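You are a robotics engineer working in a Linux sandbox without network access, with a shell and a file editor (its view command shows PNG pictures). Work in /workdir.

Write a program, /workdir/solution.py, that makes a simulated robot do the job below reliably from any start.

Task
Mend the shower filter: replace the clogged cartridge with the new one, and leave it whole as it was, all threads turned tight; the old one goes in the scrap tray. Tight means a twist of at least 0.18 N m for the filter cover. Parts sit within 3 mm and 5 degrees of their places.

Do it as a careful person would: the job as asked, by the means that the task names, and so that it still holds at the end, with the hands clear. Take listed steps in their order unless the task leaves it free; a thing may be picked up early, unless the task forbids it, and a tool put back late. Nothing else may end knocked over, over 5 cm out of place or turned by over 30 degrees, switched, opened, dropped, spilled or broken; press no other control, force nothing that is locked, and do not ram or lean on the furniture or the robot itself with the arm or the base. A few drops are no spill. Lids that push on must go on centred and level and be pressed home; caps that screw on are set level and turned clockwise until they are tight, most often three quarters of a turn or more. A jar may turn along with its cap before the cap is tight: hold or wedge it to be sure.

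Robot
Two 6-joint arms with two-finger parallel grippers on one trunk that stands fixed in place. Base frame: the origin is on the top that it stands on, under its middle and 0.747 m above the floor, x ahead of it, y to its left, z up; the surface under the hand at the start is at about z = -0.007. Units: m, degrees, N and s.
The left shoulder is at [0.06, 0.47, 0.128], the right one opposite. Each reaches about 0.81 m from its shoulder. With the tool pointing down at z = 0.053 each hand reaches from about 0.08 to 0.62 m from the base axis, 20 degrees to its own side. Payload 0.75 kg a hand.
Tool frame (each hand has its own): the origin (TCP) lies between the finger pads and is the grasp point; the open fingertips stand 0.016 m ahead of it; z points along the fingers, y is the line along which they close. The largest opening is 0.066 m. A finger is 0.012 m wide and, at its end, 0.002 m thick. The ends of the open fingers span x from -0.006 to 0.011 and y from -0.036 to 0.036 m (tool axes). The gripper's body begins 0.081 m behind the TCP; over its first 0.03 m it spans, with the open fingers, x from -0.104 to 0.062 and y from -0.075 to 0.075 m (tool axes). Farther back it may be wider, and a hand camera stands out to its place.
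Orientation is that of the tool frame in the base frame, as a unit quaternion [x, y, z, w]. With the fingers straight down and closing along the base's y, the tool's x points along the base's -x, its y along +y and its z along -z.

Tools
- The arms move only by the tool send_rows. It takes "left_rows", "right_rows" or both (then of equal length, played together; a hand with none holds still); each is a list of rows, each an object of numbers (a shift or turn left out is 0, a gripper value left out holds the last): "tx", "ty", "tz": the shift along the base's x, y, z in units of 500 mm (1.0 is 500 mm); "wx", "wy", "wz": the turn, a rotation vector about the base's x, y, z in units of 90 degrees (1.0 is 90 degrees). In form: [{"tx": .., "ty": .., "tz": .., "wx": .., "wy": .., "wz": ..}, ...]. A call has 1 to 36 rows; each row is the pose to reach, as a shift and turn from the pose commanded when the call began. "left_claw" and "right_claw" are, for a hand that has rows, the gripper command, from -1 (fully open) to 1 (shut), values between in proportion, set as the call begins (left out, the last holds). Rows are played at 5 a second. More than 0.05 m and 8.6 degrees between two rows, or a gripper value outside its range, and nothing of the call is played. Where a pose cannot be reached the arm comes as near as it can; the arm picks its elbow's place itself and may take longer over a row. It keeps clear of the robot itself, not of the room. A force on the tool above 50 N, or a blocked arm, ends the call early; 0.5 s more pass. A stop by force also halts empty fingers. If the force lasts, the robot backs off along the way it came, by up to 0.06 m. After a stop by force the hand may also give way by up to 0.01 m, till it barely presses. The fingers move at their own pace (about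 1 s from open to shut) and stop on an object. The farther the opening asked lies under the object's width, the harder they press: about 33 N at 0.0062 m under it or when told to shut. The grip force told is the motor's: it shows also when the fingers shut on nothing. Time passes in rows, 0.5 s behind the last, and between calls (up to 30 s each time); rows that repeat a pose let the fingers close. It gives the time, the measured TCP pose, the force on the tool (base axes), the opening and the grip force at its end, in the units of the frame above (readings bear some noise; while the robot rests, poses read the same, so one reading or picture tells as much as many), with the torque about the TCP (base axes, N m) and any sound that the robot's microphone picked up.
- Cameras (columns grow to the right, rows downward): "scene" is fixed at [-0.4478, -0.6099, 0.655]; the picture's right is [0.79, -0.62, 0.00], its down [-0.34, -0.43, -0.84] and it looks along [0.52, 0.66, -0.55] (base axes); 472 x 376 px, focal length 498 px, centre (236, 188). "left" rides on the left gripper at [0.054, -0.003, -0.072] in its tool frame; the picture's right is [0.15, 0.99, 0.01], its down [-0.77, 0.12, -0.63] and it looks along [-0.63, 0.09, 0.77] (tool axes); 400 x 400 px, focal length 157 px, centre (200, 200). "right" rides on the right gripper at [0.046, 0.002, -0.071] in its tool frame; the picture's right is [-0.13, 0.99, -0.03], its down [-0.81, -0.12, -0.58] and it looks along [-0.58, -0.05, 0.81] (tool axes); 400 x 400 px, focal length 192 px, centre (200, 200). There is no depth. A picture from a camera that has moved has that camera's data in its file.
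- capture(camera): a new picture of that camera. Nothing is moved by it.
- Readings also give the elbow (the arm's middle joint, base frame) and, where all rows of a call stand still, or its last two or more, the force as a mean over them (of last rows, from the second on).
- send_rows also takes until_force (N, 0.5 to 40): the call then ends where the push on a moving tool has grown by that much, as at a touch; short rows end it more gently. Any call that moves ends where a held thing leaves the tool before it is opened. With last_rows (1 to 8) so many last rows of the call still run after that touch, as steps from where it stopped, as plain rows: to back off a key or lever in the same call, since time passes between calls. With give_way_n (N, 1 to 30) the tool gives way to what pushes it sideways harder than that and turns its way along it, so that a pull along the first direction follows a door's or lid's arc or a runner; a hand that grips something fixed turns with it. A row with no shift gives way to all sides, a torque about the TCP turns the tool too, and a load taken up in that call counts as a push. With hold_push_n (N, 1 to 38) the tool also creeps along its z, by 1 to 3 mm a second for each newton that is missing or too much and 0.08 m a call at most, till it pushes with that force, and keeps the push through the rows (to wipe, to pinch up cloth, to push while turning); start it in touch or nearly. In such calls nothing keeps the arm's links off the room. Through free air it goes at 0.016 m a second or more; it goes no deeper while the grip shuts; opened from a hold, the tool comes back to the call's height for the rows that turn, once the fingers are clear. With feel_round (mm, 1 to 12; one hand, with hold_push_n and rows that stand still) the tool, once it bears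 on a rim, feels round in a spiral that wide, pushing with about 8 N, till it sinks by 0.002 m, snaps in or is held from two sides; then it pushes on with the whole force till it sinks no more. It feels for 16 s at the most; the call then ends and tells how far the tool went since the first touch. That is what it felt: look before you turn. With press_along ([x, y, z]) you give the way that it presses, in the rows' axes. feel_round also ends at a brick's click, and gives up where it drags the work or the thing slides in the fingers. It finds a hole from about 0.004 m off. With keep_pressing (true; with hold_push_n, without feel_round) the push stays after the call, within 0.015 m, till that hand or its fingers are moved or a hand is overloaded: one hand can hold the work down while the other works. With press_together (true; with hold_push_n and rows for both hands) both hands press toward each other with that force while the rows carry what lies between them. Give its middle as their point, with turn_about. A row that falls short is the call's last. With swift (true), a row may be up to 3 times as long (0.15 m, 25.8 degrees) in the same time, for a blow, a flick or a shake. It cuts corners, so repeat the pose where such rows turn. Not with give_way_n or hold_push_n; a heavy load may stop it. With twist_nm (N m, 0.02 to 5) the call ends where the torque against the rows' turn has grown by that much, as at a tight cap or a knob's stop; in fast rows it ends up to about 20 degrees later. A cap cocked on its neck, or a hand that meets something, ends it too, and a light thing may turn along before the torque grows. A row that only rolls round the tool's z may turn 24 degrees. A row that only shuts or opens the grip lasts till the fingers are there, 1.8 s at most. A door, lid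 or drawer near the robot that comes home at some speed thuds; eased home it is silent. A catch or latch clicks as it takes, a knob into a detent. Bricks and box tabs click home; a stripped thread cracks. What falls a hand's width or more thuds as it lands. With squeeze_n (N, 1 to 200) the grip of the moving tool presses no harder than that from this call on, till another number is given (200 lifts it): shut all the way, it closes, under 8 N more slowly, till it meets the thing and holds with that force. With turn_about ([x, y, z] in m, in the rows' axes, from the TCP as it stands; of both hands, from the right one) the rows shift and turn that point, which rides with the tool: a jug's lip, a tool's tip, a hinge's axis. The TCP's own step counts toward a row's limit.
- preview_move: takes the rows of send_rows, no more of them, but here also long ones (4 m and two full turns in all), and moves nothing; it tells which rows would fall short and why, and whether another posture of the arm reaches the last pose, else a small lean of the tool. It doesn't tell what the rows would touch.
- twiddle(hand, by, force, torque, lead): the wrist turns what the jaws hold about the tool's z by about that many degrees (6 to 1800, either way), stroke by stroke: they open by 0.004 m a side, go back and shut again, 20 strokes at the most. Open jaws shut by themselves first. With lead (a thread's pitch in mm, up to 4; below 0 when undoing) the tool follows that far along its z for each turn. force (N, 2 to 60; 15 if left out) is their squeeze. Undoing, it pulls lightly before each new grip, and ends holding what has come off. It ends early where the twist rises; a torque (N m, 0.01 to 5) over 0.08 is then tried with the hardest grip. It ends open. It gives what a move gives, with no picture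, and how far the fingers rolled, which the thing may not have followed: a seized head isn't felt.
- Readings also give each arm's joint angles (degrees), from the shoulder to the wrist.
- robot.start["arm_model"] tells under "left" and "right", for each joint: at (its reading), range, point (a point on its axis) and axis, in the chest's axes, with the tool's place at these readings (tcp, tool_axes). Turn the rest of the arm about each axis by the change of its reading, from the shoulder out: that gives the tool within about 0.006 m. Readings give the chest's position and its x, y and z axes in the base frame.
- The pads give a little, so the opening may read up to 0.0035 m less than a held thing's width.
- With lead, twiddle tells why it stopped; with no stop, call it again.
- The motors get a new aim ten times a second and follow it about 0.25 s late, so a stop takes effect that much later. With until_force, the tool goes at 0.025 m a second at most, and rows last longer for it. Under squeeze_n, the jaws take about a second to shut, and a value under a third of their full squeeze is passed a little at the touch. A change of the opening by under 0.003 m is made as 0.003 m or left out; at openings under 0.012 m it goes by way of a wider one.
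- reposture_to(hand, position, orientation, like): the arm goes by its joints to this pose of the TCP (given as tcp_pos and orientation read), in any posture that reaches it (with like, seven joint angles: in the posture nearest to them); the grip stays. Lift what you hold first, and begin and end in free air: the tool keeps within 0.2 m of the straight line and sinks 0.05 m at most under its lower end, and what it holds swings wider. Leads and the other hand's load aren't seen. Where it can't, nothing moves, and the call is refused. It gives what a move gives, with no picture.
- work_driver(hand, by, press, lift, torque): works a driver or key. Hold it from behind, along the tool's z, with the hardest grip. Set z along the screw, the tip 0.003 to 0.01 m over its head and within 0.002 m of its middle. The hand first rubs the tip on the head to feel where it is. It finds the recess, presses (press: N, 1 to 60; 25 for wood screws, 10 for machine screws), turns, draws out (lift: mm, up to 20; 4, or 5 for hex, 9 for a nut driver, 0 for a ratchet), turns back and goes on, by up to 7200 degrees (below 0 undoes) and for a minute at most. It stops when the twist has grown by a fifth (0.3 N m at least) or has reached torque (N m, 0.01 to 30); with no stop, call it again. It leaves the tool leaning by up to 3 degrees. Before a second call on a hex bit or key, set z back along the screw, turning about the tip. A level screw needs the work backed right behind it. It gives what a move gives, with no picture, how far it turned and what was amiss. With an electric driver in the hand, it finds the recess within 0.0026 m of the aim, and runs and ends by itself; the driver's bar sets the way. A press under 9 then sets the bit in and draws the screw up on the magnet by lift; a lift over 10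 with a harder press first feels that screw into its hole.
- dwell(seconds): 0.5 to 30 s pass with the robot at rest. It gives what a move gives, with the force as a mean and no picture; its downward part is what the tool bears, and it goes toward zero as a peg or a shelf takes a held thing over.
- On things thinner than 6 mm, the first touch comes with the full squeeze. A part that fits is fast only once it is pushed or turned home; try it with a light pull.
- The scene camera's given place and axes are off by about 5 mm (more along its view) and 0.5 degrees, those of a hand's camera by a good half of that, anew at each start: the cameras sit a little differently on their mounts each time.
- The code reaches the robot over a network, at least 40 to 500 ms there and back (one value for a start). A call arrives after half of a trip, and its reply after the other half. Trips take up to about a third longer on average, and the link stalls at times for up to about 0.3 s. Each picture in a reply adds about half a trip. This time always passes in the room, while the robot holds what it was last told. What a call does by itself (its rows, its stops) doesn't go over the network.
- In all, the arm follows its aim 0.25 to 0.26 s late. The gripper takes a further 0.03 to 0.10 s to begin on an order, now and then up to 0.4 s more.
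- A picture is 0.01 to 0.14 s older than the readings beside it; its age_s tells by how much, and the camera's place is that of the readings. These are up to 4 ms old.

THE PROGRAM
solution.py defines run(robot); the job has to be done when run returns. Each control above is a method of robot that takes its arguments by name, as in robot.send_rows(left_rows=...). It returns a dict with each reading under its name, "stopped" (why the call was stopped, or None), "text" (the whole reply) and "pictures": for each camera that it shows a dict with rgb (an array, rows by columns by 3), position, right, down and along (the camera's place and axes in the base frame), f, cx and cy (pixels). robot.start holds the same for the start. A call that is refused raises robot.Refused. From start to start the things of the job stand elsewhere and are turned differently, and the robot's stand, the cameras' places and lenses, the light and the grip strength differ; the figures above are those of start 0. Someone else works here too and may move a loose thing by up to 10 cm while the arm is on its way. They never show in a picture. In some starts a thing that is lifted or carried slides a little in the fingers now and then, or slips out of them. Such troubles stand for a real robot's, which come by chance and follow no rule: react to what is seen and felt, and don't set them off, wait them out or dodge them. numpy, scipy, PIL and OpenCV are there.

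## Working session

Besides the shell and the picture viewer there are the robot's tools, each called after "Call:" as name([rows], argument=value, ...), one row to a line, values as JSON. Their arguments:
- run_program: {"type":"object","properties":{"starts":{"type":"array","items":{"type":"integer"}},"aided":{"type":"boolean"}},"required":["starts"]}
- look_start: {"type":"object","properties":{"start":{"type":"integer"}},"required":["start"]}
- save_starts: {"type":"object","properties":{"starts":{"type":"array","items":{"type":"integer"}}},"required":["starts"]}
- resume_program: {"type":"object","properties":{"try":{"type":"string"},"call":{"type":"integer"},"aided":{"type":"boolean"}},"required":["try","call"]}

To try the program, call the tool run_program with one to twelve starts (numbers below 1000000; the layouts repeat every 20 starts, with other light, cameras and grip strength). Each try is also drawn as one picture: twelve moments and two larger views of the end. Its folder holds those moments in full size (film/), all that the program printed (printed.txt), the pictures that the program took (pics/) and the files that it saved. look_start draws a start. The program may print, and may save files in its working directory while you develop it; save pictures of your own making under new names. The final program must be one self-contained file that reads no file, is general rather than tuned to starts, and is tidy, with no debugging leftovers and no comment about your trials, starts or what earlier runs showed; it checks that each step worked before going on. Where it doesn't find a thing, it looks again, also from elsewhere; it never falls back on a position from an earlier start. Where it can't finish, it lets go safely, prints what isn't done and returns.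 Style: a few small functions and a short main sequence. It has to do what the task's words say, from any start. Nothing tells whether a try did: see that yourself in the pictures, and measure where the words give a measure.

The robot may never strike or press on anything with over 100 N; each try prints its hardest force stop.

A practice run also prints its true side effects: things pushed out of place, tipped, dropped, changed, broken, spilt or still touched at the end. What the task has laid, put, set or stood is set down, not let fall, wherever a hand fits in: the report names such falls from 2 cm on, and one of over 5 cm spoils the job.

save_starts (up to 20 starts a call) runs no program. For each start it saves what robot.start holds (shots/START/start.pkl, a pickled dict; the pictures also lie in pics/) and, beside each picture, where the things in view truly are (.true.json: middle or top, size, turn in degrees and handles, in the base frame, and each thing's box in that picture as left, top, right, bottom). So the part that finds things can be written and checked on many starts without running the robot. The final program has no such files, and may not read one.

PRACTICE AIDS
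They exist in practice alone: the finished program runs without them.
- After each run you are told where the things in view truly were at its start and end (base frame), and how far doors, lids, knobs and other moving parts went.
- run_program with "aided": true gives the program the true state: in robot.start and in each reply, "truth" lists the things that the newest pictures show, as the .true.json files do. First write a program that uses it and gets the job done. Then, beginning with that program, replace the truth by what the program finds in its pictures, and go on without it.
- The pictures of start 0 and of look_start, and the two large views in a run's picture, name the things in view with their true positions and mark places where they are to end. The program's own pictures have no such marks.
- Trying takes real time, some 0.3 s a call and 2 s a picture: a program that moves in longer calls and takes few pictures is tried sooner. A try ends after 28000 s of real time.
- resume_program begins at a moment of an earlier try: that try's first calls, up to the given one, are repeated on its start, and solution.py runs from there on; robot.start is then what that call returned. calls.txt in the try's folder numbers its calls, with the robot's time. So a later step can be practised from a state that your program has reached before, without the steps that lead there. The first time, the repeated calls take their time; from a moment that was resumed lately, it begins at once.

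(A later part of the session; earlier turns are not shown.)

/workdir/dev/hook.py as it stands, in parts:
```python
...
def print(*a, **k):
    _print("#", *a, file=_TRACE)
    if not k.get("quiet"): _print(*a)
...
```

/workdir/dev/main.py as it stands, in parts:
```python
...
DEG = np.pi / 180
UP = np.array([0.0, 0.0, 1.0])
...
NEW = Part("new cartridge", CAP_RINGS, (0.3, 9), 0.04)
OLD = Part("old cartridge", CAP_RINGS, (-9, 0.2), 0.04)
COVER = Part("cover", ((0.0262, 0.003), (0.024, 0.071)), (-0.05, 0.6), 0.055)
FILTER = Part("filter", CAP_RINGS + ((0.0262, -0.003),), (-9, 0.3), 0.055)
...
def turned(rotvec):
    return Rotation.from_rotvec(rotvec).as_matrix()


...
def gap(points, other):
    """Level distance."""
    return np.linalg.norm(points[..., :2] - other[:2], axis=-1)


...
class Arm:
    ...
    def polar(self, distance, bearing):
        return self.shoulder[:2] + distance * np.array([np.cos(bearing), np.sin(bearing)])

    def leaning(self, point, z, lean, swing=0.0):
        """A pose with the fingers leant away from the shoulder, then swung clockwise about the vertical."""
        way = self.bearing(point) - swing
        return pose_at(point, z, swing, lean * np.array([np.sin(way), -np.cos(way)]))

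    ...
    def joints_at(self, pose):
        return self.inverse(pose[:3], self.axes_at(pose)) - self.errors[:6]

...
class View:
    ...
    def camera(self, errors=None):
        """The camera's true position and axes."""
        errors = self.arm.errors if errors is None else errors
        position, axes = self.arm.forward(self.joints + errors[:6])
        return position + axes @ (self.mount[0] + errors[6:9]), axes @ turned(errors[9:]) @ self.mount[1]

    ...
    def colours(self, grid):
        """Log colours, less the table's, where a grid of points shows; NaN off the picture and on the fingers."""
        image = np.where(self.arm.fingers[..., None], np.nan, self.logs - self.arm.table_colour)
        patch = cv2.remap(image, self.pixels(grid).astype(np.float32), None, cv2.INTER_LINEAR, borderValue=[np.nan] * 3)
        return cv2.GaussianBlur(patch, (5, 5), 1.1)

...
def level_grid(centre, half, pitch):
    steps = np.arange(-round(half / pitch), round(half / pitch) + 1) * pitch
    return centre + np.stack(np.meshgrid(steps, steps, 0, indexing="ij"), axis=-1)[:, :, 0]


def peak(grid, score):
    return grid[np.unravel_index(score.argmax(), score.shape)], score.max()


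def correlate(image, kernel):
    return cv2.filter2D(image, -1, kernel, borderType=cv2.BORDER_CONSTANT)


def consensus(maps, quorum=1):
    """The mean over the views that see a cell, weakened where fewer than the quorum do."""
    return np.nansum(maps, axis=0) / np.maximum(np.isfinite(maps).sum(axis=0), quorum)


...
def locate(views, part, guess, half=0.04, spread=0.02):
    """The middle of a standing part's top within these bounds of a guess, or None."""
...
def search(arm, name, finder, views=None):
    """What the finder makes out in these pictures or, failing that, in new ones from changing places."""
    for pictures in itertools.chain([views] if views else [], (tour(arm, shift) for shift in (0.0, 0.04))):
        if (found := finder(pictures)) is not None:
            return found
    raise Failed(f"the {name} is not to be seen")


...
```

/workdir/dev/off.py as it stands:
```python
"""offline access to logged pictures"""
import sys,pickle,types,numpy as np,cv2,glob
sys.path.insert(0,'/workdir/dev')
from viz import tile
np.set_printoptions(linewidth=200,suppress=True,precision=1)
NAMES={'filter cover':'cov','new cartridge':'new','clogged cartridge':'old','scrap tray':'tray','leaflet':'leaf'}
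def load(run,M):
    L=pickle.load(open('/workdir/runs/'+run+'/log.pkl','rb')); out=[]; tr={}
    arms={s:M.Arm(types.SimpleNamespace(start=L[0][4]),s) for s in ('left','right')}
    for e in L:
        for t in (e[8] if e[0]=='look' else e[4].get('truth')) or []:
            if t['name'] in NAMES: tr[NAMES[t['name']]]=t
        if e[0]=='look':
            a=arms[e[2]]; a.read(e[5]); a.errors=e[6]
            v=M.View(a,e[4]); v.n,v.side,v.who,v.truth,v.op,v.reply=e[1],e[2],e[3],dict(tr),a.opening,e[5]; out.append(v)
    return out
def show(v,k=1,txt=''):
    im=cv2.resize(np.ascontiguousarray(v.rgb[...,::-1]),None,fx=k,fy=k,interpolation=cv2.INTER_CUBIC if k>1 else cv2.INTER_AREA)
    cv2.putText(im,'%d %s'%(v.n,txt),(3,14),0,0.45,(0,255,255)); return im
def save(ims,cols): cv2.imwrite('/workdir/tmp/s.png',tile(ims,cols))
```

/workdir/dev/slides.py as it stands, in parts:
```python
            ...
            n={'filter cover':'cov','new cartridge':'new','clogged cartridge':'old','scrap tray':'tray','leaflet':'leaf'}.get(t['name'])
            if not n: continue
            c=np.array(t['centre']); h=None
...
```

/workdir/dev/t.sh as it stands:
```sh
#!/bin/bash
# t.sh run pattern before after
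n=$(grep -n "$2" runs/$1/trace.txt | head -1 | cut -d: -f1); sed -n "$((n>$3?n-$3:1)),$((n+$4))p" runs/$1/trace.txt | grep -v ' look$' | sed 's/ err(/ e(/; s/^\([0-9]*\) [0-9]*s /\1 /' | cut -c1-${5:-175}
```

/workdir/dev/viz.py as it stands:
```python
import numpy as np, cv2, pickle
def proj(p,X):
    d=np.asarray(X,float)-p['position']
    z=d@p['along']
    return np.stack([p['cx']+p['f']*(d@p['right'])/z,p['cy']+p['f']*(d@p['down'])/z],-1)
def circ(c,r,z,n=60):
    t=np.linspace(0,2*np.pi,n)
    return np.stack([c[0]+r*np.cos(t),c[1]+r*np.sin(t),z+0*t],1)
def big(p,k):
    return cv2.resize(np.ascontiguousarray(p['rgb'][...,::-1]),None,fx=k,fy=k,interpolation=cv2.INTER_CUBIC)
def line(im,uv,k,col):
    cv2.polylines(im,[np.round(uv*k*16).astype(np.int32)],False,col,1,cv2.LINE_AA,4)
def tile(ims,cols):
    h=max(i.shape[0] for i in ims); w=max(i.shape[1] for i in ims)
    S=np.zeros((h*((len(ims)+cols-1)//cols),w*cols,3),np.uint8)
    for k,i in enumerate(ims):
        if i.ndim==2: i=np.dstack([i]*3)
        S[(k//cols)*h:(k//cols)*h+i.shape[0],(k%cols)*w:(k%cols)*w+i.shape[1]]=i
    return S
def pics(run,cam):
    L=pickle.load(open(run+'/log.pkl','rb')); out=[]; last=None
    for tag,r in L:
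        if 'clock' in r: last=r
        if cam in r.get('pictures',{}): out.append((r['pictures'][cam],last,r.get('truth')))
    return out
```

Call:
run_program(starts=[36,40,41,42,43,44,45,46,47,48,49,51], aided=true)

```text
start 36: the program ran to its end; ended at 618 s after 316 calls; force stops 0; side effects: none; picture: runs/026_start36/film.png
truly, at the start (base frame, m): new cartridge middle [0.288, -0.201, 0.044], turned -17.0 degrees; filter cover middle [0.176, -0.211, 0.09], turned -14.0 degrees; clogged cartridge middle [0.176, -0.211, 0.081], turned -102.0 degrees; scrap top [0.312, 0.051, 0.001], turned -87.0 degrees; leaflet middle [0.461, -0.343, 0.137], turned -94.0 degrees
truly, at the end (base frame, m): new cartridge middle [0.177, -0.212, 0.081], turned -91.0 degrees; filter cover middle [0.176, -0.211, 0.09], turned -27.0 degrees; clogged cartridge middle [0.308, 0.06, 0.048], turned -36.0 degrees; scrap top [0.312, 0.051, 0.001], turned -87.0 degrees; leaflet middle [0.461, -0.343, 0.137], turned -94.0 degrees; cross handle middle [0.27, -0.645, 0.006], turned 6.0 degrees
Done: the new cartridge is in, the cover is tight and the old cartridge is in the tray.

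start 40: the program ran to its end; ended at 535 s after 311 calls; force stops 0; side effects: none; picture: runs/026_start40/film.png
truly, at the start (base frame, m): new cartridge middle [0.019, -0.307, 0.046], turned 38.0 degrees; filter cover middle [0.1, -0.052, 0.1], turned 127.0 degrees; clogged cartridge middle [0.1, -0.052, 0.089], turned -91.0 degrees; scrap tray middle [0.148, 0.252, 0.01], turned -92.0 degrees; cross handle middle [0.193, -0.467, 0.002], turned -17.0 degrees; leaflet middle [0.391, 0.072, 0.121], turned -109.0 degrees
truly, at the end (base frame, m): new cartridge middle [0.1, -0.053, 0.089], turned -43.0 degrees; filter cover middle [0.1, -0.052, 0.098], turned 10.0 degrees; clogged cartridge middle [0.151, 0.248, 0.05], turned -68.0 degrees; scrap top [0.148, 0.252, -0.003], turned -92.0 degrees; cross handle middle [0.193, -0.467, 0.002], turned -17.0 degrees; scrap tray middle [0.148, 0.252, 0.01], turned -92.0 degrees; leaflet middle [0.391, 0.072, 0.121], turned -109.0 degrees
Done: the new cartridge is in, the cover is tight and the old cartridge is in the tray.

start 41: the program ran to its end; ended at 542 s after 306 calls; force stops 0; side effects: none; picture: runs/026_start41/film.png
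truly, at the start (base frame, m): new cartridge middle [0.169, -0.316, 0.052], turned -59.0 degrees; filter cover middle [0.149, -0.089, 0.106], turned 10.0 degrees; clogged cartridge middle [0.149, -0.089, 0.096], turned -92.0 degrees; scrap top [0.227, 0.209, 0.002], turned -86.0 degrees; leaflet middle [0.432, -0.1, 0.136], turned -95.0 degrees; cross handle middle [0.29, -0.434, 0.008], turned -19.0 degrees; scrap tray middle [0.227, 0.209, 0.014], turned -86.0 degrees; tape measure middle [0.471, -0.65, 0.032], turned -83.0 degrees
truly, at the end (base frame, m): new cartridge middle [0.149, -0.09, 0.096], turned -113.0 degrees; filter cover middle [0.149, -0.089, 0.105], turned -51.0 degrees; clogged cartridge middle [0.227, 0.209, 0.056], turned -53.0 degrees; scrap top [0.227, 0.209, 0.002], turned -86.0 degrees; cross handle middle [0.29, -0.434, 0.008], turned -19.0 degrees; scrap tray middle [0.227, 0.209, 0.014], turned -86.0 degrees; leaflet middle [0.432, -0.1, 0.136], turned -95.0 degrees
Done: the new cartridge is in, the cover is tight and the old cartridge is in the tray.

start 42: the program ran to its end; ended at 552 s after 320 calls; force stops 0; side effects: none; picture: runs/026_start42/film.png
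truly, at the start (base frame, m): new cartridge middle [0.114, -0.236, 0.051], turned -32.0 degrees; filter cover middle [0.187, -0.073, 0.101], turned 29.0 degrees; clogged cartridge middle [0.187, -0.073, 0.092], turned -77.0 degrees; scrap top [0.167, 0.228, 0.004], turned -65.0 degrees; leaflet middle [0.486, -0.126, 0.124], turned -83.0 degrees; scrap tray middle [0.167, 0.228, 0.016], turned -65.0 degrees; cross handle middle [0.389, -0.41, 0.009], turned 47.0 degrees
truly, at the end (base frame, m): new cartridge middle [0.187, -0.074, 0.092], turned -156.0 degrees; filter cover middle [0.187, -0.073, 0.1], turned -99.0 degrees; clogged cartridge middle [0.169, 0.234, 0.055], turned -55.0 degrees; scrap top [0.167, 0.228, 0.004], turned -65.0 degrees; scrap tray middle [0.167, 0.228, 0.016], turned -65.0 degrees; cross handle middle [0.389, -0.41, 0.009], turned 47.0 degrees; leaflet middle [0.486, -0.126, 0.124], turned -83.0 degrees
Done: the new cartridge is in, the cover is tight and the old cartridge is in the tray.

start 43: the program ran to its end; ended at 539 s after 332 calls; force stops 0; side effects: none; picture: runs/026_start43/film.png
truly, at the start (base frame, m): new cartridge middle [0.175, -0.088, 0.048], turned 49.0 degrees; filter cover middle [0.093, -0.153, 0.1], turned -98.0 degrees; clogged cartridge middle [0.093, -0.153, 0.091], turned -98.0 degrees; scrap top [0.202, 0.115, -0.002], turned -107.0 degrees; leaflet middle [0.376, -0.163, 0.134], turned -91.0 degrees; cross handle middle [0.237, -0.541, 0.003], turned -19.0 degrees; tape measure middle [0.333, -0.701, 0.026], turned -64.0 degrees
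truly, at the end (base frame, m): new cartridge middle [0.093, -0.153, 0.091], turned 0.0 degrees; filter cover middle [0.093, -0.153, 0.1], turned -18.0 degrees; clogged cartridge middle [0.2, 0.116, 0.052], turned -49.0 degrees; scrap top [0.202, 0.115, -0.002], turned -107.0 degrees; leaflet middle [0.376, -0.163, 0.134], turned -91.0 degrees; cross handle middle [0.237, -0.541, 0.003], turned -19.0 degrees; scrap tray middle [0.202, 0.115, 0.011], turned -107.0 degrees
Done: the new cartridge is in, the cover is tight and the old cartridge is in the tray.

start 44: the program ran to its end; ended at 566 s after 324 calls; force stops 0; side effects: none; picture: runs/026_start44/film.png
truly, at the start (base frame, m): new cartridge middle [0.095, -0.181, 0.043], turned 101.0 degrees; filter cover middle [0.171, -0.039, 0.091], turned 114.0 degrees; clogged cartridge middle [0.171, -0.039, 0.081], turned -59.0 degrees; scrap top [0.076, 0.233, -0.001], turned -57.0 degrees; leaflet middle [0.404, 0.151, 0.137], turned -60.0 degrees; cross handle middle [0.489, -0.237, 0.004], turned 16.0 degrees; scrap tray middle [0.076, 0.233, 0.011], turned -57.0 degrees
truly, at the end (base frame, m): new cartridge middle [0.171, -0.039, 0.081], turned -25.0 degrees; filter cover middle [0.171, -0.039, 0.089], turned 149.0 degrees; clogged cartridge middle [0.078, 0.233, 0.047], turned -8.0 degrees; scrap top [0.076, 0.233, -0.001], turned -57.0 degrees; leaflet middle [0.404, 0.151, 0.137], turned -60.0 degrees; scrap tray middle [0.076, 0.233, 0.011], turned -57.0 degrees; cross handle middle [0.489, -0.237, 0.004], turned 16.0 degrees
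Done: the new cartridge is in, the cover is tight and the old cartridge is in the tray.

start 45: the program ran to its end; ended at 596 s after 394 calls; force stops 0; side effects: none; picture: runs/026_start45/film.png
truly, at the start (base frame, m): new cartridge middle [0.293, -0.252, 0.044], turned 79.0 degrees; filter cover middle [0.345, -0.09, 0.095], turned -18.0 degrees; clogged cartridge middle [0.345, -0.09, 0.085], turned -88.0 degrees; scrap top [0.385, 0.21, -0.004], turned -82.0 degrees; scrap tray middle [0.385, 0.21, 0.008], turned -82.0 degrees; leaflet middle [0.618, -0.157, 0.119], turned -99.0 degrees
truly, at the end (base frame, m): new cartridge middle [0.345, -0.091, 0.086], turned 73.0 degrees; filter cover middle [0.323, -0.215, 0.02], turned -114.0 degrees; clogged cartridge middle [0.383, 0.217, 0.048], turned -33.0 degrees; scrap top [0.387, 0.209, -0.004], turned -82.0 degrees; scrap tray middle [0.387, 0.209, 0.008], turned -82.0 degrees
Trying again: the right hand met something or lost what it held.
Trying again: the cover is not to be seen.
Trying again: the cover is not to be seen.
Not done: cover on and tight (the cover is not to be seen).

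start 46: the program ran to its end; ended at 649 s after 322 calls; force stops 0; side effects: none; picture: runs/026_start46/film.png
truly, at the start (base frame, m): new cartridge middle [0.303, -0.184, 0.043], turned -56.0 degrees; filter cover middle [0.221, -0.1, 0.091], turned 31.0 degrees; clogged cartridge middle [0.221, -0.1, 0.082], turned -57.0 degrees; scrap top [0.1, 0.188, -0.002], turned -47.0 degrees; leaflet middle [0.402, 0.145, 0.125], turned -58.0 degrees; cross handle middle [0.504, -0.372, 0.003], turned -1.0 degrees; scrap tray middle [0.1, 0.188, 0.011], turned -47.0 degrees
truly, at the end (base frame, m): new cartridge middle [0.221, -0.101, 0.082], turned -159.0 degrees; filter cover middle [0.221, -0.1, 0.09], turned 61.0 degrees; clogged cartridge middle [0.102, 0.185, 0.047], turned -45.0 degrees; scrap top [0.101, 0.188, -0.002], turned -47.0 degrees; leaflet middle [0.402, 0.145, 0.125], turned -58.0 degrees; scrap tray middle [0.101, 0.188, 0.011], turned -47.0 degrees; cross handle middle [0.504, -0.372, 0.003], turned -1.0 degrees
Done: the new cartridge is in, the cover is tight and the old cartridge is in the tray.

start 47: the program ran to its end; ended at 640 s after 395 calls; force stops 0; side effects: none; picture: runs/026_start47/film.png
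truly, at the start (base frame, m): new cartridge middle [0.241, -0.24, 0.046], turned -113.0 degrees; filter cover middle [0.204, -0.088, 0.096], turned 85.0 degrees; clogged cartridge middle [0.204, -0.088, 0.086], turned -97.0 degrees; scrap top [0.315, 0.187, 0.0], turned -100.0 degrees; leaflet middle [0.434, -0.195, 0.136], turned -94.0 degrees; scrap tray middle [0.315, 0.187, 0.012], turned -100.0 degrees; cross handle middle [0.271, -0.482, 0.005], turned -8.0 degrees
truly, at the end (base frame, m): new cartridge middle [0.203, -0.088, 0.086], turned 159.0 degrees; filter cover middle [-0.041, -0.306, 0.042], turned 176.0 degrees; clogged cartridge middle [0.317, 0.186, 0.05], turned -55.0 degrees; scrap top [0.316, 0.187, 0.0], turned -100.0 degrees; cross handle middle [0.271, -0.482, 0.005], turned -8.0 degrees; leaflet middle [0.434, -0.195, 0.136], turned -94.0 degrees; scrap tray middle [0.316, 0.187, 0.012], turned -100.0 degrees
Trying again: the cover is not to be seen.
Trying again: the cover is not to be seen.
Not done: cover on and tight (the cover is not to be seen).

start 48: the program ran to its end; ended at 574 s after 328 calls; force stops 0; side effects: none; picture: runs/026_start48/film.png
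truly, at the start (base frame, m): new cartridge middle [0.124, -0.153, 0.045], turned -7.0 degrees; filter cover middle [0.185, -0.126, 0.093], turned -81.0 degrees; clogged cartridge middle [0.185, -0.126, 0.084], turned -81.0 degrees; scrap top [0.196, 0.178, 0.0], turned -93.0 degrees; leaflet middle [0.5, -0.157, 0.133], turned -84.0 degrees; scrap tray middle [0.196, 0.178, 0.012], turned -93.0 degrees; cross handle middle [0.464, -0.466, 0.005], turned 52.0 degrees
truly, at the end (base frame, m): new cartridge middle [0.185, -0.127, 0.085], turned 169.0 degrees; filter cover middle [0.185, -0.126, 0.093], turned -100.0 degrees; clogged cartridge middle [0.198, 0.175, 0.049], turned -47.0 degrees; scrap top [0.196, 0.178, 0.0], turned -93.0 degrees; scrap tray middle [0.196, 0.178, 0.012], turned -93.0 degrees; cross handle middle [0.464, -0.466, 0.005], turned 52.0 degrees; leaflet middle [0.5, -0.157, 0.133], turned -84.0 degrees
Done: the new cartridge is in, the cover is tight and the old cartridge is in the tray.

start 49: the program ran to its end; ended at 582 s after 342 calls; force stops 0; side effects: none; picture: runs/026_start49/film.png
truly, at the start (base frame, m): new cartridge middle [0.158, -0.275, 0.048], turned -62.0 degrees; filter cover middle [0.175, -0.02, 0.099], turned -91.0 degrees; clogged cartridge middle [0.175, -0.02, 0.09], turned -91.0 degrees; scrap top [0.25, 0.261, 0.0], turned -84.0 degrees; leaflet middle [0.415, -0.118, 0.127], turned -93.0 degrees; scrap tray middle [0.25, 0.261, 0.012], turned -84.0 degrees; cross handle middle [0.369, -0.429, 0.004], turned 56.0 degrees
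truly, at the end (base frame, m): new cartridge middle [0.175, -0.02, 0.09], turned -125.0 degrees; filter cover middle [0.175, -0.02, 0.099], turned 4.0 degrees; clogged cartridge middle [0.251, 0.263, 0.052], turned -137.0 degrees; scrap top [0.25, 0.261, 0.0], turned -84.0 degrees; scrap tray middle [0.25, 0.261, 0.012], turned -84.0 degrees; cross handle middle [0.369, -0.429, 0.004], turned 56.0 degrees; leaflet middle [0.415, -0.118, 0.127], turned -93.0 degrees; tape measure middle [0.475, -0.57, 0.026], turned -76.0 degrees
Done: the new cartridge is in, the cover is tight and the old cartridge is in the tray.

start 51: the program ran to its end; ended at 563 s after 305 calls; force stops 0; side effects: none; picture: runs/026_start51/film.png
truly, at the start (base frame, m): new cartridge middle [0.159, -0.178, 0.043], turned -171.0 degrees; filter cover middle [0.303, -0.099, 0.09], turned 93.0 degrees; clogged cartridge middle [0.303, -0.099, 0.081], turned -94.0 degrees; scrap top [0.391, 0.162, 0.0], turned -103.0 degrees; scrap tray middle [0.391, 0.162, 0.011], turned -103.0 degrees; leaflet middle [0.619, -0.147, 0.134], turned -99.0 degrees; cross handle middle [0.369, -0.518, 0.005], turned -59.0 degrees
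truly, at the end (base frame, m): new cartridge middle [0.302, -0.1, 0.081], turned 55.0 degrees; filter cover middle [0.303, -0.099, 0.089], turned 83.0 degrees; clogged cartridge middle [0.39, 0.165, 0.047], turned -44.0 degrees; cross handle middle [0.369, -0.518, 0.005], turned -59.0 degrees; scrap tray middle [0.391, 0.162, 0.011], turned -103.0 degrees
Done: the new cartridge is in, the cover is tight and the old cartridge is in the tray.
```

```bash
cd /workdir && dev/t.sh 026_start45 "Trying again" 5 2 260; grep -n "# locate cover\|Trying\|# park" runs/026_start47/trace.txt; grep -o "^[0-9]* \|cov([^)]*)" runs/026_start47/trace.txt | grep -B1 cov | tail -8 | tr '\n' ' '; grep -h "# tray 2" runs/026_*/trace.txt | tr '\n' ' '; sed -i "s/if not n: continue/if not n or n in ('tray','leaf') and n in pos and np.linalg.norm(np.array(t['centre'])-pos[n])<0.008: continue/" dev/slides.py; python3 dev/slides.py runs/026_*; cat > tmp/a.py <<'E'
import sys; sys.path.insert(0,'dev')
from off import *; import main as M
V=load('026_start47',M)
I=[v for v in V if 'inspect' in v.who and v.n>235]
T=[v for v in V if 'tour' in v.who and v.n>235]
save([show(v,0.75) for v in [v for v in I if v.n<T[0].n][-3:]+T[:9]],4)
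E
python3 tmp/a.py
```

```text
77 r attempt/remove_cover/unscrew/probe at(349.7,-92.1,133.8 r-140) e(0.2,1.4,-0.9,-0.0,-0.0,0.2) F(1,1,-6) Mz-0.02 op55.8 cov(346,-89,108 y-179 t0)
78 r attempt/remove_cover/unscrew/probe at(350.0,-92.3,143.9 r-140) e(0.5,1.2,-0.8,-0.0,-0.1,0.2) F(2,2,-6) Mz-0.02 op55.8 cov(346,-89,118 y-179 t0)
79 r attempt/remove_cover/lift/probe at(350.6,-92.4,250.3 r-140) e(1.1,1.1,-0.7,0.0,-0.2,-0.0) F(-9,-11,-9) Mz0.08 op55.8 cov(347,-89,224 y-178 t0)
80 r anchor moved [0. 0. 0.]  !heard: thud
81 r attempt/remove_cover/put/settle/probe at(235.1,-155.9,251.6 r-67) e(105.6,57.6,0.6,-0.2,-0.1,-67.3) F(1,1,-1) Mz-0.02 op0.0 new(292,-254,44 y77 t0) cov(323,-212,29 y-134 t102) STOP stopped in row 12 (right hand): the held thing left the tool; the commande
# Trying again: the right hand met something or lost what it held.
82 r attempt/let_go/release/probe at(235.1,-155.9,251.6 r-67) e(0.0,0.0,0.0,0.0,0.0,0.0) F(-0,0,-1) Mz-0.03 op0.0
83 r attempt/let_go/release at(234.5,-156.6,252.0 r-67) e(-0.6,-0.6,0.5,-0.1,0.2,0.0) F(-2,-1,-3) Mz-0.01 op66.0
65:# park [   6.5 -245.    -5.7] 0.133
251:# locate cover 4 0.04 [   6.  -243.    87.3] 0.68
256:# locate cover 1 0.04 [ -30.  -283.    87.3] 0.07
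280:# locate cover 9 0.32 [ -48.  -306.    87.3] 0.34
299:# locate cover 9 0.32 [196.  -64.  107.3] 0.30
300:# Trying again: the cover is not to be seen.
314:# locate cover 4 0.04 [ -27.5 -283.    67.3] 0.08
338:# locate cover 9 0.32 [ -48.  -306.    87.3] 0.34
357:# locate cover 9 0.32 [196.  -64.  107.3] 0.29
358:# Trying again: the cover is not to be seen.
372:# locate cover 4 0.04 [ -30.5 -285.    70.3] 0.08
396:# locate cover 9 0.32 [ -48.  -306.    87.3] 0.34
415:# locate cover 9 0.32 [196.  -64.  107.3] 0.27
-- 102  cov(12,-244,42 y176 t0) -- 238  cov(-13,-273,42 y176 t0) 239  cov(-41,-306,42 y176 t0) # tray 2 [299.   52.    2.7] 0.24 # tray 2 [147.5 253.5  19.7] 0.68 # tray 2 [223.  206.   22.7] 0.51 # tray 2 [178.5 235.5  20. ] 0.59 # tray 2 [200.  111.   19.7] 0.33 # tray 2 [ 71.5 232.    3.7] 0.81 # tray 2 [382.5 216.5  16. ] 0.31 # tray 2 [102.5 186.    2.7] 0.49 # tray 2 [322.5 189.    9.3] 0.58 # tray 2 [200.  175.5   7.3] 0.93 # tray 2 [256.5 261.   19.7] 0.90 # tray 2 [386.  166.5   0.7] 0.77 026_start36 141 old slid 18>19 t1>5; 142 old slid 19>11 t5>49; 146 old slid 11>19 t49>5
026_start40 142 old slid 26>23 t0>5; 146 old slid 24>24 t5>0
026_start41 139 old slid 22>21 t0>15; 143 old slid 21>23 t15>0
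026_start42 153 old slid 23>21 t0>15; 157 old slid 21>21 t15>0; 270 cov slid 18>32 t0>0
026_start43 160 old slid 32>30 t0>29; 164 old slid 29>33 t30>0
026_start44 226 new slid 13>8 t0>0; 229 new slid 3>-2 t0>0; 230 new slid -2>-6 t0>0
026_start45 81 cov LOST 232mm t102; 137 old slid 29>24 t1>31; 141 old slid 24>28 t31>2; 191 new slid 26>47 t0>1; 191 cov moved 10mm t91
026_start46 152 old slid 21>19 t0>20; 156 old slid 19>20 t20>1
026_start47 139 old slid 22>21 t0>15; 143 old slid 21>22 t15>0; 238 cov moved 38mm t0; 239 cov moved 43mm t0
026_start48 152 old slid 22>19 t0>25; 156 old slid 19>23 t26>1
026_start49 
026_start51 143 old slid 21>19 t0>25; 147 old slid 18>21 t25>0; 246 cov slid 7>19 t0>6
```

View /workdir/tmp/s.png

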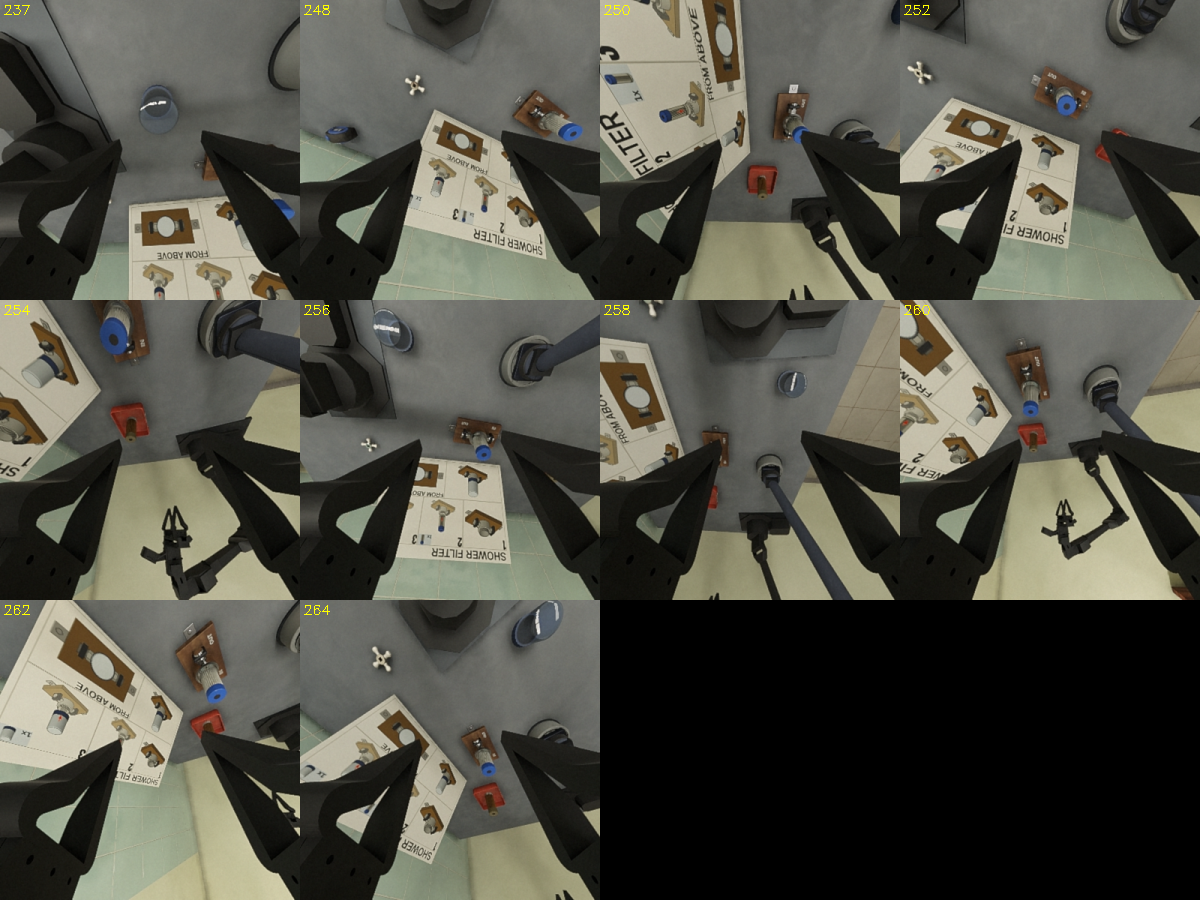

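```bash
cd /workdir && cat dev/p5.py | head -50; cat > tmp/a.py <<'E'
import sys; sys.path.insert(0,'dev')
from off import *; import main as M
ims=[]
for r in ('026_start36','026_start43','026_start45','026_start46'):
    V=load(r,M); ims+=[show(v,0.7,r) for v in V if v.who.endswith('scrap_old/look_from')][:2]
save(ims,4)
E
python3 tmp/a.py
```

```text
from p3 import *
def maps(views,grid,grey):
    O=np.array([cv2.GaussianBlur(v.sample(v.logs,grid),(3,3),1) for v in views])-grey
    bare=(np.ptp(O,axis=-1)<0.14)&(np.abs(O.mean(-1)+0.15)<0.45)
    red=O[...,0]-O[...,1]>np.maximum(0.3,O[...,1]-O[...,2])
    return bare,red,np.isfinite(O[...,0])
def tray(views,grid,grey,P):
    bare,red,seen=maps(views,grid,grey)
    m=(red.sum(0)-bare.sum(0))/np.maximum(seen.sum(0),1)*(np.linalg.norm(grid[...,:2]-P[:2],axis=-1)>0.09)
    S=[]
    for yaw in np.arange(0,180,10)*DEG:
        out=(np.abs(level_grid((0,0),0,0.15,0.003)@turned(UP*yaw))[...,:2]-[0.083,0.068]).max(-1)
        k=-np.sign(out)*(out<0.04); S.append(cv2.filter2D(m,-1,k/np.abs(k).sum(),borderType=cv2.BORDER_CONSTANT))
    p,a,b,q=best(grid,np.max(S,0)); far=np.linalg.norm(grid-p,axis=-1)>0.13
    return (p,a+np.round(100*np.max(S,0)[far].max())),m
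ims=[]
for run in RUNS:
    V=load(run,core); prep(V); Lv=[v for v in V if v.side=='left']; tr=Lv[7].truth; out=run[4:]+' '
    grid=level_grid((0.22,0.13),0.015,0.3,0.003); P=np.array(tr['old']['centre'] if 'old' in tr else V[12].truth['cov']['centre']); t=np.array(tr['tray']['centre'])
    grey=np.nanmedian([v.sample(v.logs,grid) for v in Lv[:7]],axis=(0,1,2)); row=[]
    for vs in (Lv[:7],Lv[-4:-3],Lv[-3:-2],Lv[-2:]):
        (p,sc),m=tray(vs,grid,grey,P); out+='(%.0f,%.0f) %.2f '%(*((p-t)[:2]*1000),sc); row.append(((m+1)*127).astype(np.uint8))
    c=np.nanmedian([v.sample(v.logs,level_grid(t,0.01,0.04,0.004)) for v in Lv[:7]],axis=(0,1,2))-grey
    print(out,'R/G %.2f G/B %.2f'%(c[0]-c[1],c[1]-c[2])); ims.append(cv2.resize(np.dstack([np.hstack(row)]*3),None,fx=0.7,fy=0.7,interpolation=cv2.INTER_AREA))
save(ims[:12],2)
```

View /workdir/tmp/s.png

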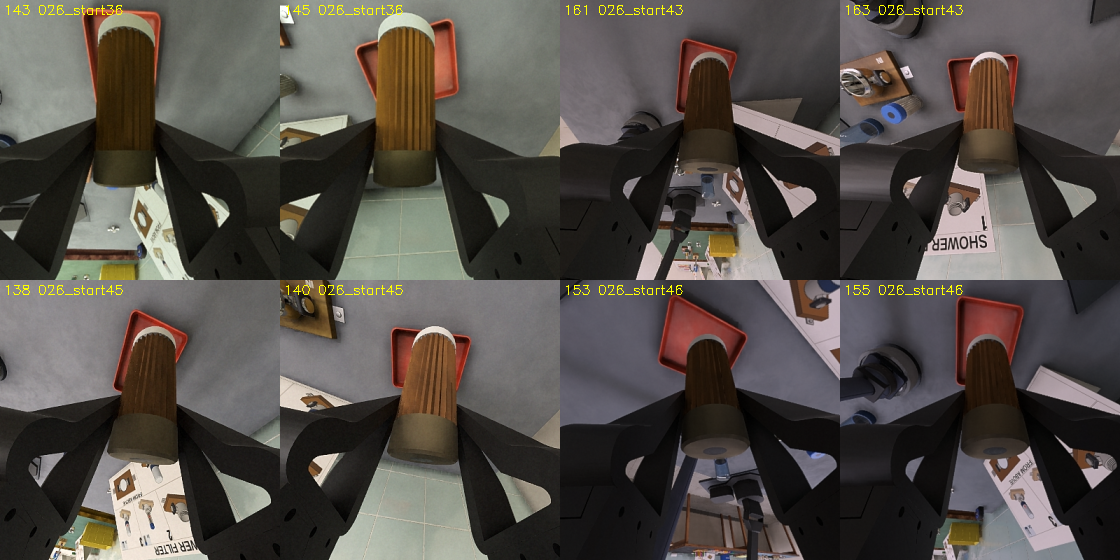

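```bash
cd /workdir && cat >> dev/off.py <<'E'
def prepare(V,M):
    from scipy import ndimage
    for s in ('left','right'):
        S=[v for v in V if v.side==s][:9]; arm=S[0].arm; arm.survey=S
        logs=np.array([v.logs for v in S]); b=logs.mean(-1).max(0)
        arm.fingers=ndimage.binary_dilation(ndimage.binary_opening(b<np.percentile(b,[8,60]).mean()),iterations=4)
        arm.table_colour=np.median(logs[:,:logs.shape[1]//3],axis=(0,1,2))
def seat_of(run):
    import re
    l=[l for l in open('/workdir/runs/'+run+'/trace.txt') if l.startswith('# locate filter 4')][0]
    return np.array([float(x) for x in re.search(r'\[(.*)\]',l).group(1).split()])/1000
E
cat > tmp/a.py <<'E'
import sys; sys.path.insert(0,'dev')
from off import *; import main as M
ims=[];ims2=[];ims3=[]
C={'old':([1,0,-1],0.25),'new':([0,0,1],0.2),'cov':([-1,0,1],0.1)}
for r,k in (('014_start16','old'),('014_start4','old'),('014_start8','old'),('014_start5','new'),('014_start3','cov'),('014_start0','cov'),('026_start45','cov')):
    V=load(r,M); prepare(V,M); seat=seat_of(r); T=[v for v in V if 'tour' in v.who and v.n>100][:9]
    c=np.array(T[-1].truth[k]['centre']); w=0.055 if k=='cov' else 0.04
    g=M.level_grid(np.r_[c[:2],seat[2]-0.14+w/2],0.085,0.001)
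    A=np.array([v.colours(g) for v in T]); m=M.consensus(A)
    ims.append(np.clip(np.exp(m)*110-8,0,255).astype(np.uint8)[...,::-1].copy())
    f=lambda S:M.consensus([np.sign(v.colours(g)@C[k][0]-C[k][1]) for v in S])
    e=(f(T)-f(T[0].arm.survey))/2
    ims2.append(np.dstack([np.clip(e*255,0,255).astype(np.uint8)]*3))
    best=min(T,key=lambda v:np.linalg.norm(v.camera()[0][:2]-c[:2])+np.isnan(v.colours(g)).mean())
    ims3.append(np.clip(np.exp(np.nan_to_num(best.colours(g)))*110-8,0,255).astype(np.uint8)[...,::-1].copy())
save(ims+ims2+ims3,7)
E
python3 tmp/a.py
```

```text
(no output)
```

View /workdir/tmp/s.png

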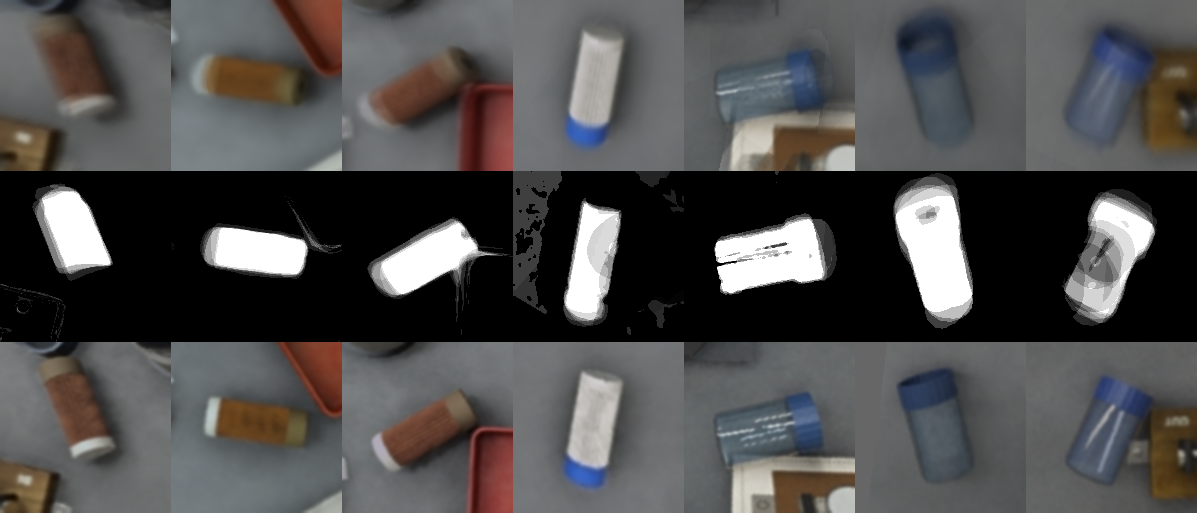

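```bash
cd /workdir && cat > tmp/a.py <<'E'
import sys,time; sys.path.insert(0,'dev')
from off import *; import main as M
from main import *
C={'old':([1,0,-1],0.25),'new':([0,0,1],0.25),'cov':([-1,0,1],0.1)}
P={'old':OLD,'new':NEW,'cov':COVER}
def fit_box2(grid, evidence, length, width):
    cells, fits = level_grid(0, 0.7 * length + 0.02, np.linalg.norm(grid[1, 0] - grid[0, 0])), []
    for yaw in np.arange(0, 180, 5) * DEG:
        axes = turned(UP * yaw)
        beyond = np.max(np.abs(cells @ axes[:, :2]) - [length / 2, width / 2], axis=-1)
        inside, border = beyond < 0, np.abs(beyond - 0.008) < 0.008
        fits.append((*peak(grid, correlate(evidence, inside / inside.sum() - border / border.sum())), axes[:, 0]))
    return max(fits, key=lambda fit: fit[1])
def lying(T,k,seat,skip=None):
    g=level_grid(np.r_[0.2,-0.1,seat[2]-0.14+P[k].width/2],0.42,0.002)
    f=lambda S:consensus([np.heaviside(v.colours(g)@C[k][0]-C[k][1],0) for v in S])
    e=(f(T)-0.6*f(T[0].arm.survey)).clip(0)*(gap(g,T[0].arm.shoulder)<0.75)
    if skip is not None: e=e*(gap(g,skip)>0.07)
    mid,sc,al=fit_box2(g,e,0.095,P[k].width)
    ends=[np.mean(consensus([v.colours(level_grid(mid+s*al,0.008,0.002))[...,0] for v in T])) for s in (0.04,-0.04)]
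    return mid,sc,al*np.sign(ends[1]-ends[0])*(-1 if k=='cov' else 1),abs(ends[1]-ends[0])
for r,k in (('014_start16','old'),('014_start4','old'),('014_start8','old'),('014_start5','new'),('014_start3','cov'),('014_start0','cov'),('026_start45','cov'),('026_start47','cov'),('025_start36','old'),('025_start37','cov'),('024_start25','cov'),('024_start23','cov')):
    V=load(r,M); prepare(V,M); seat=seat_of(r); TT=[v for v in V if 'tour' in v.who and v.n>100]
    for T in (TT[:9],TT[9:18]):
        if len(T)<9: continue
        t=T[-1].truth[k]; s0=np.array([v for v in V if 'cov' in v.truth][0].truth['cov']['centre'])
        c=np.array(t['centre']); t0=time.time()
        mid,sc,al,d=lying(T,k,seat); t1=time.time()-t0; m2,s2,_,_=lying(T,k,seat,c)
        print(r,k,'tilt',t['tilt'],(mid-c)*1000,'%.2f dir %.0f (yaw %d) d%.2f'%(sc,np.degrees(np.arctan2(al[1],al[0])),t['yaw'],d),'false',m2*1000,'%.2f  %.1fs'%(s2,t1))
E
python3 tmp/a.py
```

```text
014_start16 old tilt 90 [-26.  -11.   -9.3] 0.75 dir -155 (yaw -67) d0.23 false [ 164.  -168.     6.7] 0.22  0.4s
014_start16 old tilt 90 [-26.  -11.   -9.3] 0.77 dir -155 (yaw -67) d0.21 false [ 164.  -168.     6.7] 0.24  0.4s
014_start4 old tilt 90 [-4.   0.  -5.3] 0.86 dir 80 (yaw -8) d0.54 false [170.   -2.    8.7] 0.26  0.4s
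014_start4 old tilt 90 [-4.   0.  -5.3] 0.86 dir 80 (yaw -8) d0.45 false [200.  -46.    8.7] 0.26  0.4s
014_start8 old tilt 90 [ 2.  -0.  -5.7] 0.80 dir 120 (yaw -150) d0.48 false [206.  -88.   10.3] 0.25  0.4s
014_start8 old tilt 90 [ 2.  -0.  -5.7] 0.80 dir 120 (yaw -150) d0.40 false [178.  -70.   10.3] 0.25  0.4s
014_start5 new tilt 90 [ 1. -5.  9.] 0.80 dir -10 (yaw 80) d0.50 false [-196. -416.   21.] 0.33  0.5s
014_start5 new tilt 90 [ 1. -5.  9.] 0.80 dir -10 (yaw 80) d0.57 false [ -10. -280.   21.] 0.33  0.4s
014_start3 cov tilt 91 [ 0.   0.  10.2] 0.81 dir -80 (yaw -168) d0.42 false [-190.   140.    34.2] 0.17  0.4s
014_start3 cov tilt 91 [ 0.   2.  10.2] 0.79 dir -80 (yaw -168) d0.40 false [-18.   52.   34.2] 0.19  0.4s
014_start0 cov tilt 91 [13.   1.   7.5] 0.70 dir 15 (yaw 104) d0.44 false [94.  62.  30.5] 0.20  0.4s
014_start0 cov tilt 91 [-19.   -7.    7.5] 0.70 dir 15 (yaw 104) d0.55 false [-130.   210.    30.5] 0.24  0.4s
026_start45 cov tilt 91 [-3.  -1.   8.5] 0.60 dir -25 (yaw -114) d0.51 false [432.   12.   28.5] 0.21  0.4s
026_start45 cov tilt 91 [-1.  -3.   8.5] 0.61 dir -25 (yaw -114) d0.45 false [432.   -6.   28.5] 0.20  0.4s
026_start47 cov tilt 0 [-21.    6.  -20.2] 0.43 dir 160 (yaw 176) d0.57 false [216.   26.   21.8] 0.25  0.4s
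026_start47 cov tilt 0 [-11.  -14.  -20.2] 0.42 dir -105 (yaw 176) d0.61 false [-82.  116.   21.8] 0.28  0.4s
025_start36 old tilt 0 [-175.  -207.   -40.3] 0.25 dir 165 (yaw -32) d0.24 false [254.   82.    7.7] 0.26  0.4s
025_start36 old tilt 0 [-173.  -209.   -40.3] 0.25 dir 165 (yaw -32) d0.14 false [254.   84.    7.7] 0.26  0.5s
025_start37 cov tilt 0 [  7.   10.  -18.2] 0.53 dir 25 (yaw -111) d0.34 false [146.  -48.   19.8] 0.24  0.4s
024_start25 cov tilt 0 [ 2.  -1.  -7.5] 0.52 dir 85 (yaw 65) d0.32 false [432.    8.   32.5] 0.22  0.4s
024_start23 cov tilt 0 [25.   5.  -9.8] 0.38 dir 85 (yaw -119) d0.12 false [ 78.  -70.   34.2] 0.19  0.4s
```

```bash
cd /workdir && cat > tmp/b.py <<'E'
import sys,time,os; sys.path.insert(0,'dev')
from off import *; import main as M
from main import *
P={'old':OLD,'new':NEW,'cov':COVER,'fil':FILTER}
cons=M.consensus
def run1(T,k,h,spread,c):
    out=''
    for q in (4.5,3):
        M.consensus=lambda m,quorum=1:cons(m,min(quorum,q))
        res=[]
        def pk(grid,score):
            near=gap(grid,c)<0.045; res.append(((score*near).max(),(score*~near).max(),peak(grid,score*~near)[0])); return peak(grid,score)
        M.peak=pk; t0=time.time(); M.locate(T,P[k],np.array([0.2,-0.1,h]),0.36,spread); b=max(res,key=lambda r:r[1])
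        out+=' | %.2f false %.2f %s'%(max(r[0] for r in res),b[1],(b[2]*1000).round().astype(int))
    return out+' %.0fs'%(time.time()-t0)
for r,k in (('014_start16','old'),('014_start4','old'),('014_start8','old'),('014_start5','new'),('014_start3','cov'),('014_start0','cov'),('026_start45','cov'),('026_start47','cov'),('025_start36','old'),('025_start37','cov'),('024_start25','cov'),('024_start23','cov')):
    V=load(r,M); prepare(V,M); seat=seat_of(r); TT=[v for v in V if 'tour' in v.who and v.n>100]
    T=TT[:9]; t=T[-1].truth[k]
    print(r,k,t['tilt'],(seat*1000).round().astype(int),run1(T,k,seat[2]-0.025,0.035,np.array(t['centre'])))
E
python3 tmp/b.py
```

```text
014_start16 old 90 [ 178 -213  127]  | 0.19 false 0.31 [ 155 -186   75] | 0.19 false 0.31 [ 155 -186   75] 2s
014_start4 old 90 [176 -39 129]  | 0.18 false 0.38 [398  21  77] | 0.18 false 0.38 [398  21  77] 2s
014_start8 old 90 [ 182 -128  130]  | 0.18 false 0.33 [ 182 -111   70] | 0.18 false 0.33 [ 461 -282   70] 2s
014_start5 new 90 [348 -94 141]  | 0.16 false 0.00 [-160 -460   81] | 0.18 false 0.00 [-160 -460   81] 2s
014_start3 cov 91 [ 100 -154  147]  | 0.16 false 0.28 [  99 -154  157] | 0.18 false 0.28 [  99 -154  157] 2s
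014_start0 cov 91 [100 -54 143]  | 0.28 false 0.36 [ 97 -46 136] | 0.29 false 0.37 [ 97 -46 136] 2s
026_start45 cov 91 [350 -94 141]  | 0.17 false 0.32 [349 -98 151] | 0.17 false 0.32 [349 -98 151] 2s
026_start47 cov 0 [196 -85 134]  | 0.32 false 0.31 [205 -66 118] | 0.48 false 0.31 [205 -66 118] 2s
025_start36 old 0 [ 179 -212  128]  | 0.72 false 0.30 [ 398 -390  120] | 0.72 false 0.32 [ 398 -390  120] 2s
025_start37 cov 0 [ 146 -131  132]  | 0.54 false 0.27 [144 -96  81] | 0.54 false 0.27 [144 -96  81] 2s
024_start25 cov 0 [348 -95 145]  | 0.66 false 0.33 [ 344 -100  155] | 0.66 false 0.33 [ 344 -100  155] 2s
024_start23 cov 0 [ 101 -154  147]  | 0.57 false 0.31 [  94 -158  157] | 0.57 false 0.31 [  94 -158  157] 2s
```

```bash
cd /workdir && cat > tmp/c.py <<'E'
import sys; sys.path.insert(0,'dev')
from off import *; import main as M
from main import *
a=load('026_start45',M)[12].arm; a.errors=np.zeros(12); np.set_printoptions(precision=0)
for tip in (25,35):
  for r in (0.22,0.33,0.45):
    p=a.polar(r,60*DEG)
    print('grasp tip',tip,r,*[(s,(a.joints_at(a.leaning(p,z,-tip*DEG,s*DEG))/DEG)[3:].round().astype(int).tolist()) for s,z in ((0,.02),(45,.02),(90,.02),(135,.02),(160,.02),(175,.02),(175,.12),(175,0.25))])
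for r in (0.23,0.3,0.38):
    p=a.polar(r,60*DEG)
    print('stand',r,*[(s,(a.joints_at(a.leaning(p,z,65*DEG,s*DEG))/DEG)[1:].round().astype(int).tolist()) for s,z in ((45,.06),(60,.06),(90,.06),(120,.06),(150,.06),(60,.25),(90,.25),(120,0.25))])
E
python3 tmp/c.py
```

```text
grasp tip 25 0.22 (0, [0, 69, 0]) (45, [15, 65, 24]) (90, [29, 53, 48]) (135, [41, 36, 81]) (160, [35, 23, 118]) (175, [12, 16, 161]) (175, [5, 47, 169]) (175, [4, 73, 172])
grasp tip 25 0.33 (0, [0, 78, 0]) (45, [15, 72, 29]) (90, [29, 57, 57]) (135, [39, 34, 91]) (160, [32, 21, 125]) (175, [10, 16, 164]) (175, [4, 39, 170]) (175, [3, 66, 173])
grasp tip 25 0.45 (0, [0, 95, 0]) (45, [15, 87, 35]) (90, [27, 66, 67]) (135, [32, 40, 104]) (160, [22, 28, 138]) (175, [6, 24, 169]) (175, [4, 42, 172]) (175, [3, 66, 173])
grasp tip 35 0.22 (0, [0, 78, 0]) (45, [17, 73, 20]) (90, [36, 60, 37]) (135, [59, 40, 56]) (160, [74, 22, 74]) (175, [74, 6, 98]) (175, [10, 38, 164]) (175, [7, 64, 169])
grasp tip 35 0.33 (0, [0, 89, 0]) (45, [19, 82, 26]) (90, [38, 63, 48]) (135, [61, 36, 67]) (160, [77, 17, 78]) (175, [92, 4, 82]) (175, [10, 26, 165]) (175, [5, 54, 171])
grasp tip 35 0.45 (0, [0, 110, 0]) (45, [20, 98, 34]) (90, [36, 71, 59]) (135, [51, 38, 83]) (160, [53, 19, 106]) (175, [26, 9, 149]) (175, [8, 27, 167]) (175, [5, 52, 171])
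stand 0.23 (45, [1, 160, -75, 69, 159]) (60, [6, 151, -64, 74, 157]) (90, [15, 133, -46, 86, 156]) (120, [23, 119, -31, 97, 160]) (150, [28, 109, -16, 106, 168]) (60, [-26, 133, -60, 98, 114]) (90, [-9, 119, -51, 113, 126]) (120, [2, 105, -39, 126, 139])
stand 0.3 (45, [7, 150, -87, 64, 154]) (60, [12, 140, -72, 71, 150]) (90, [22, 120, -51, 87, 149]) (120, [31, 103, -35, 102, 153]) (150, [37, 91, -19, 114, 164]) (60, [-15, 124, -64, 88, 110]) (90, [1, 107, -55, 108, 121]) (120, [14, 90, -44, 126, 132])
stand 0.38 (45, [14, 136, -92, 60, 146]) (60, [20, 125, -76, 69, 142]) (90, [31, 103, -55, 89, 140]) (120, [42, 81, -40, 109, 144]) (150, [51, 63, -23, 127, 157]) (60, [-3, 111, -67, 81, 106]) (90, [14, 90, -58, 106, 114]) (120, [29, 66, -51, 130, 121])
```

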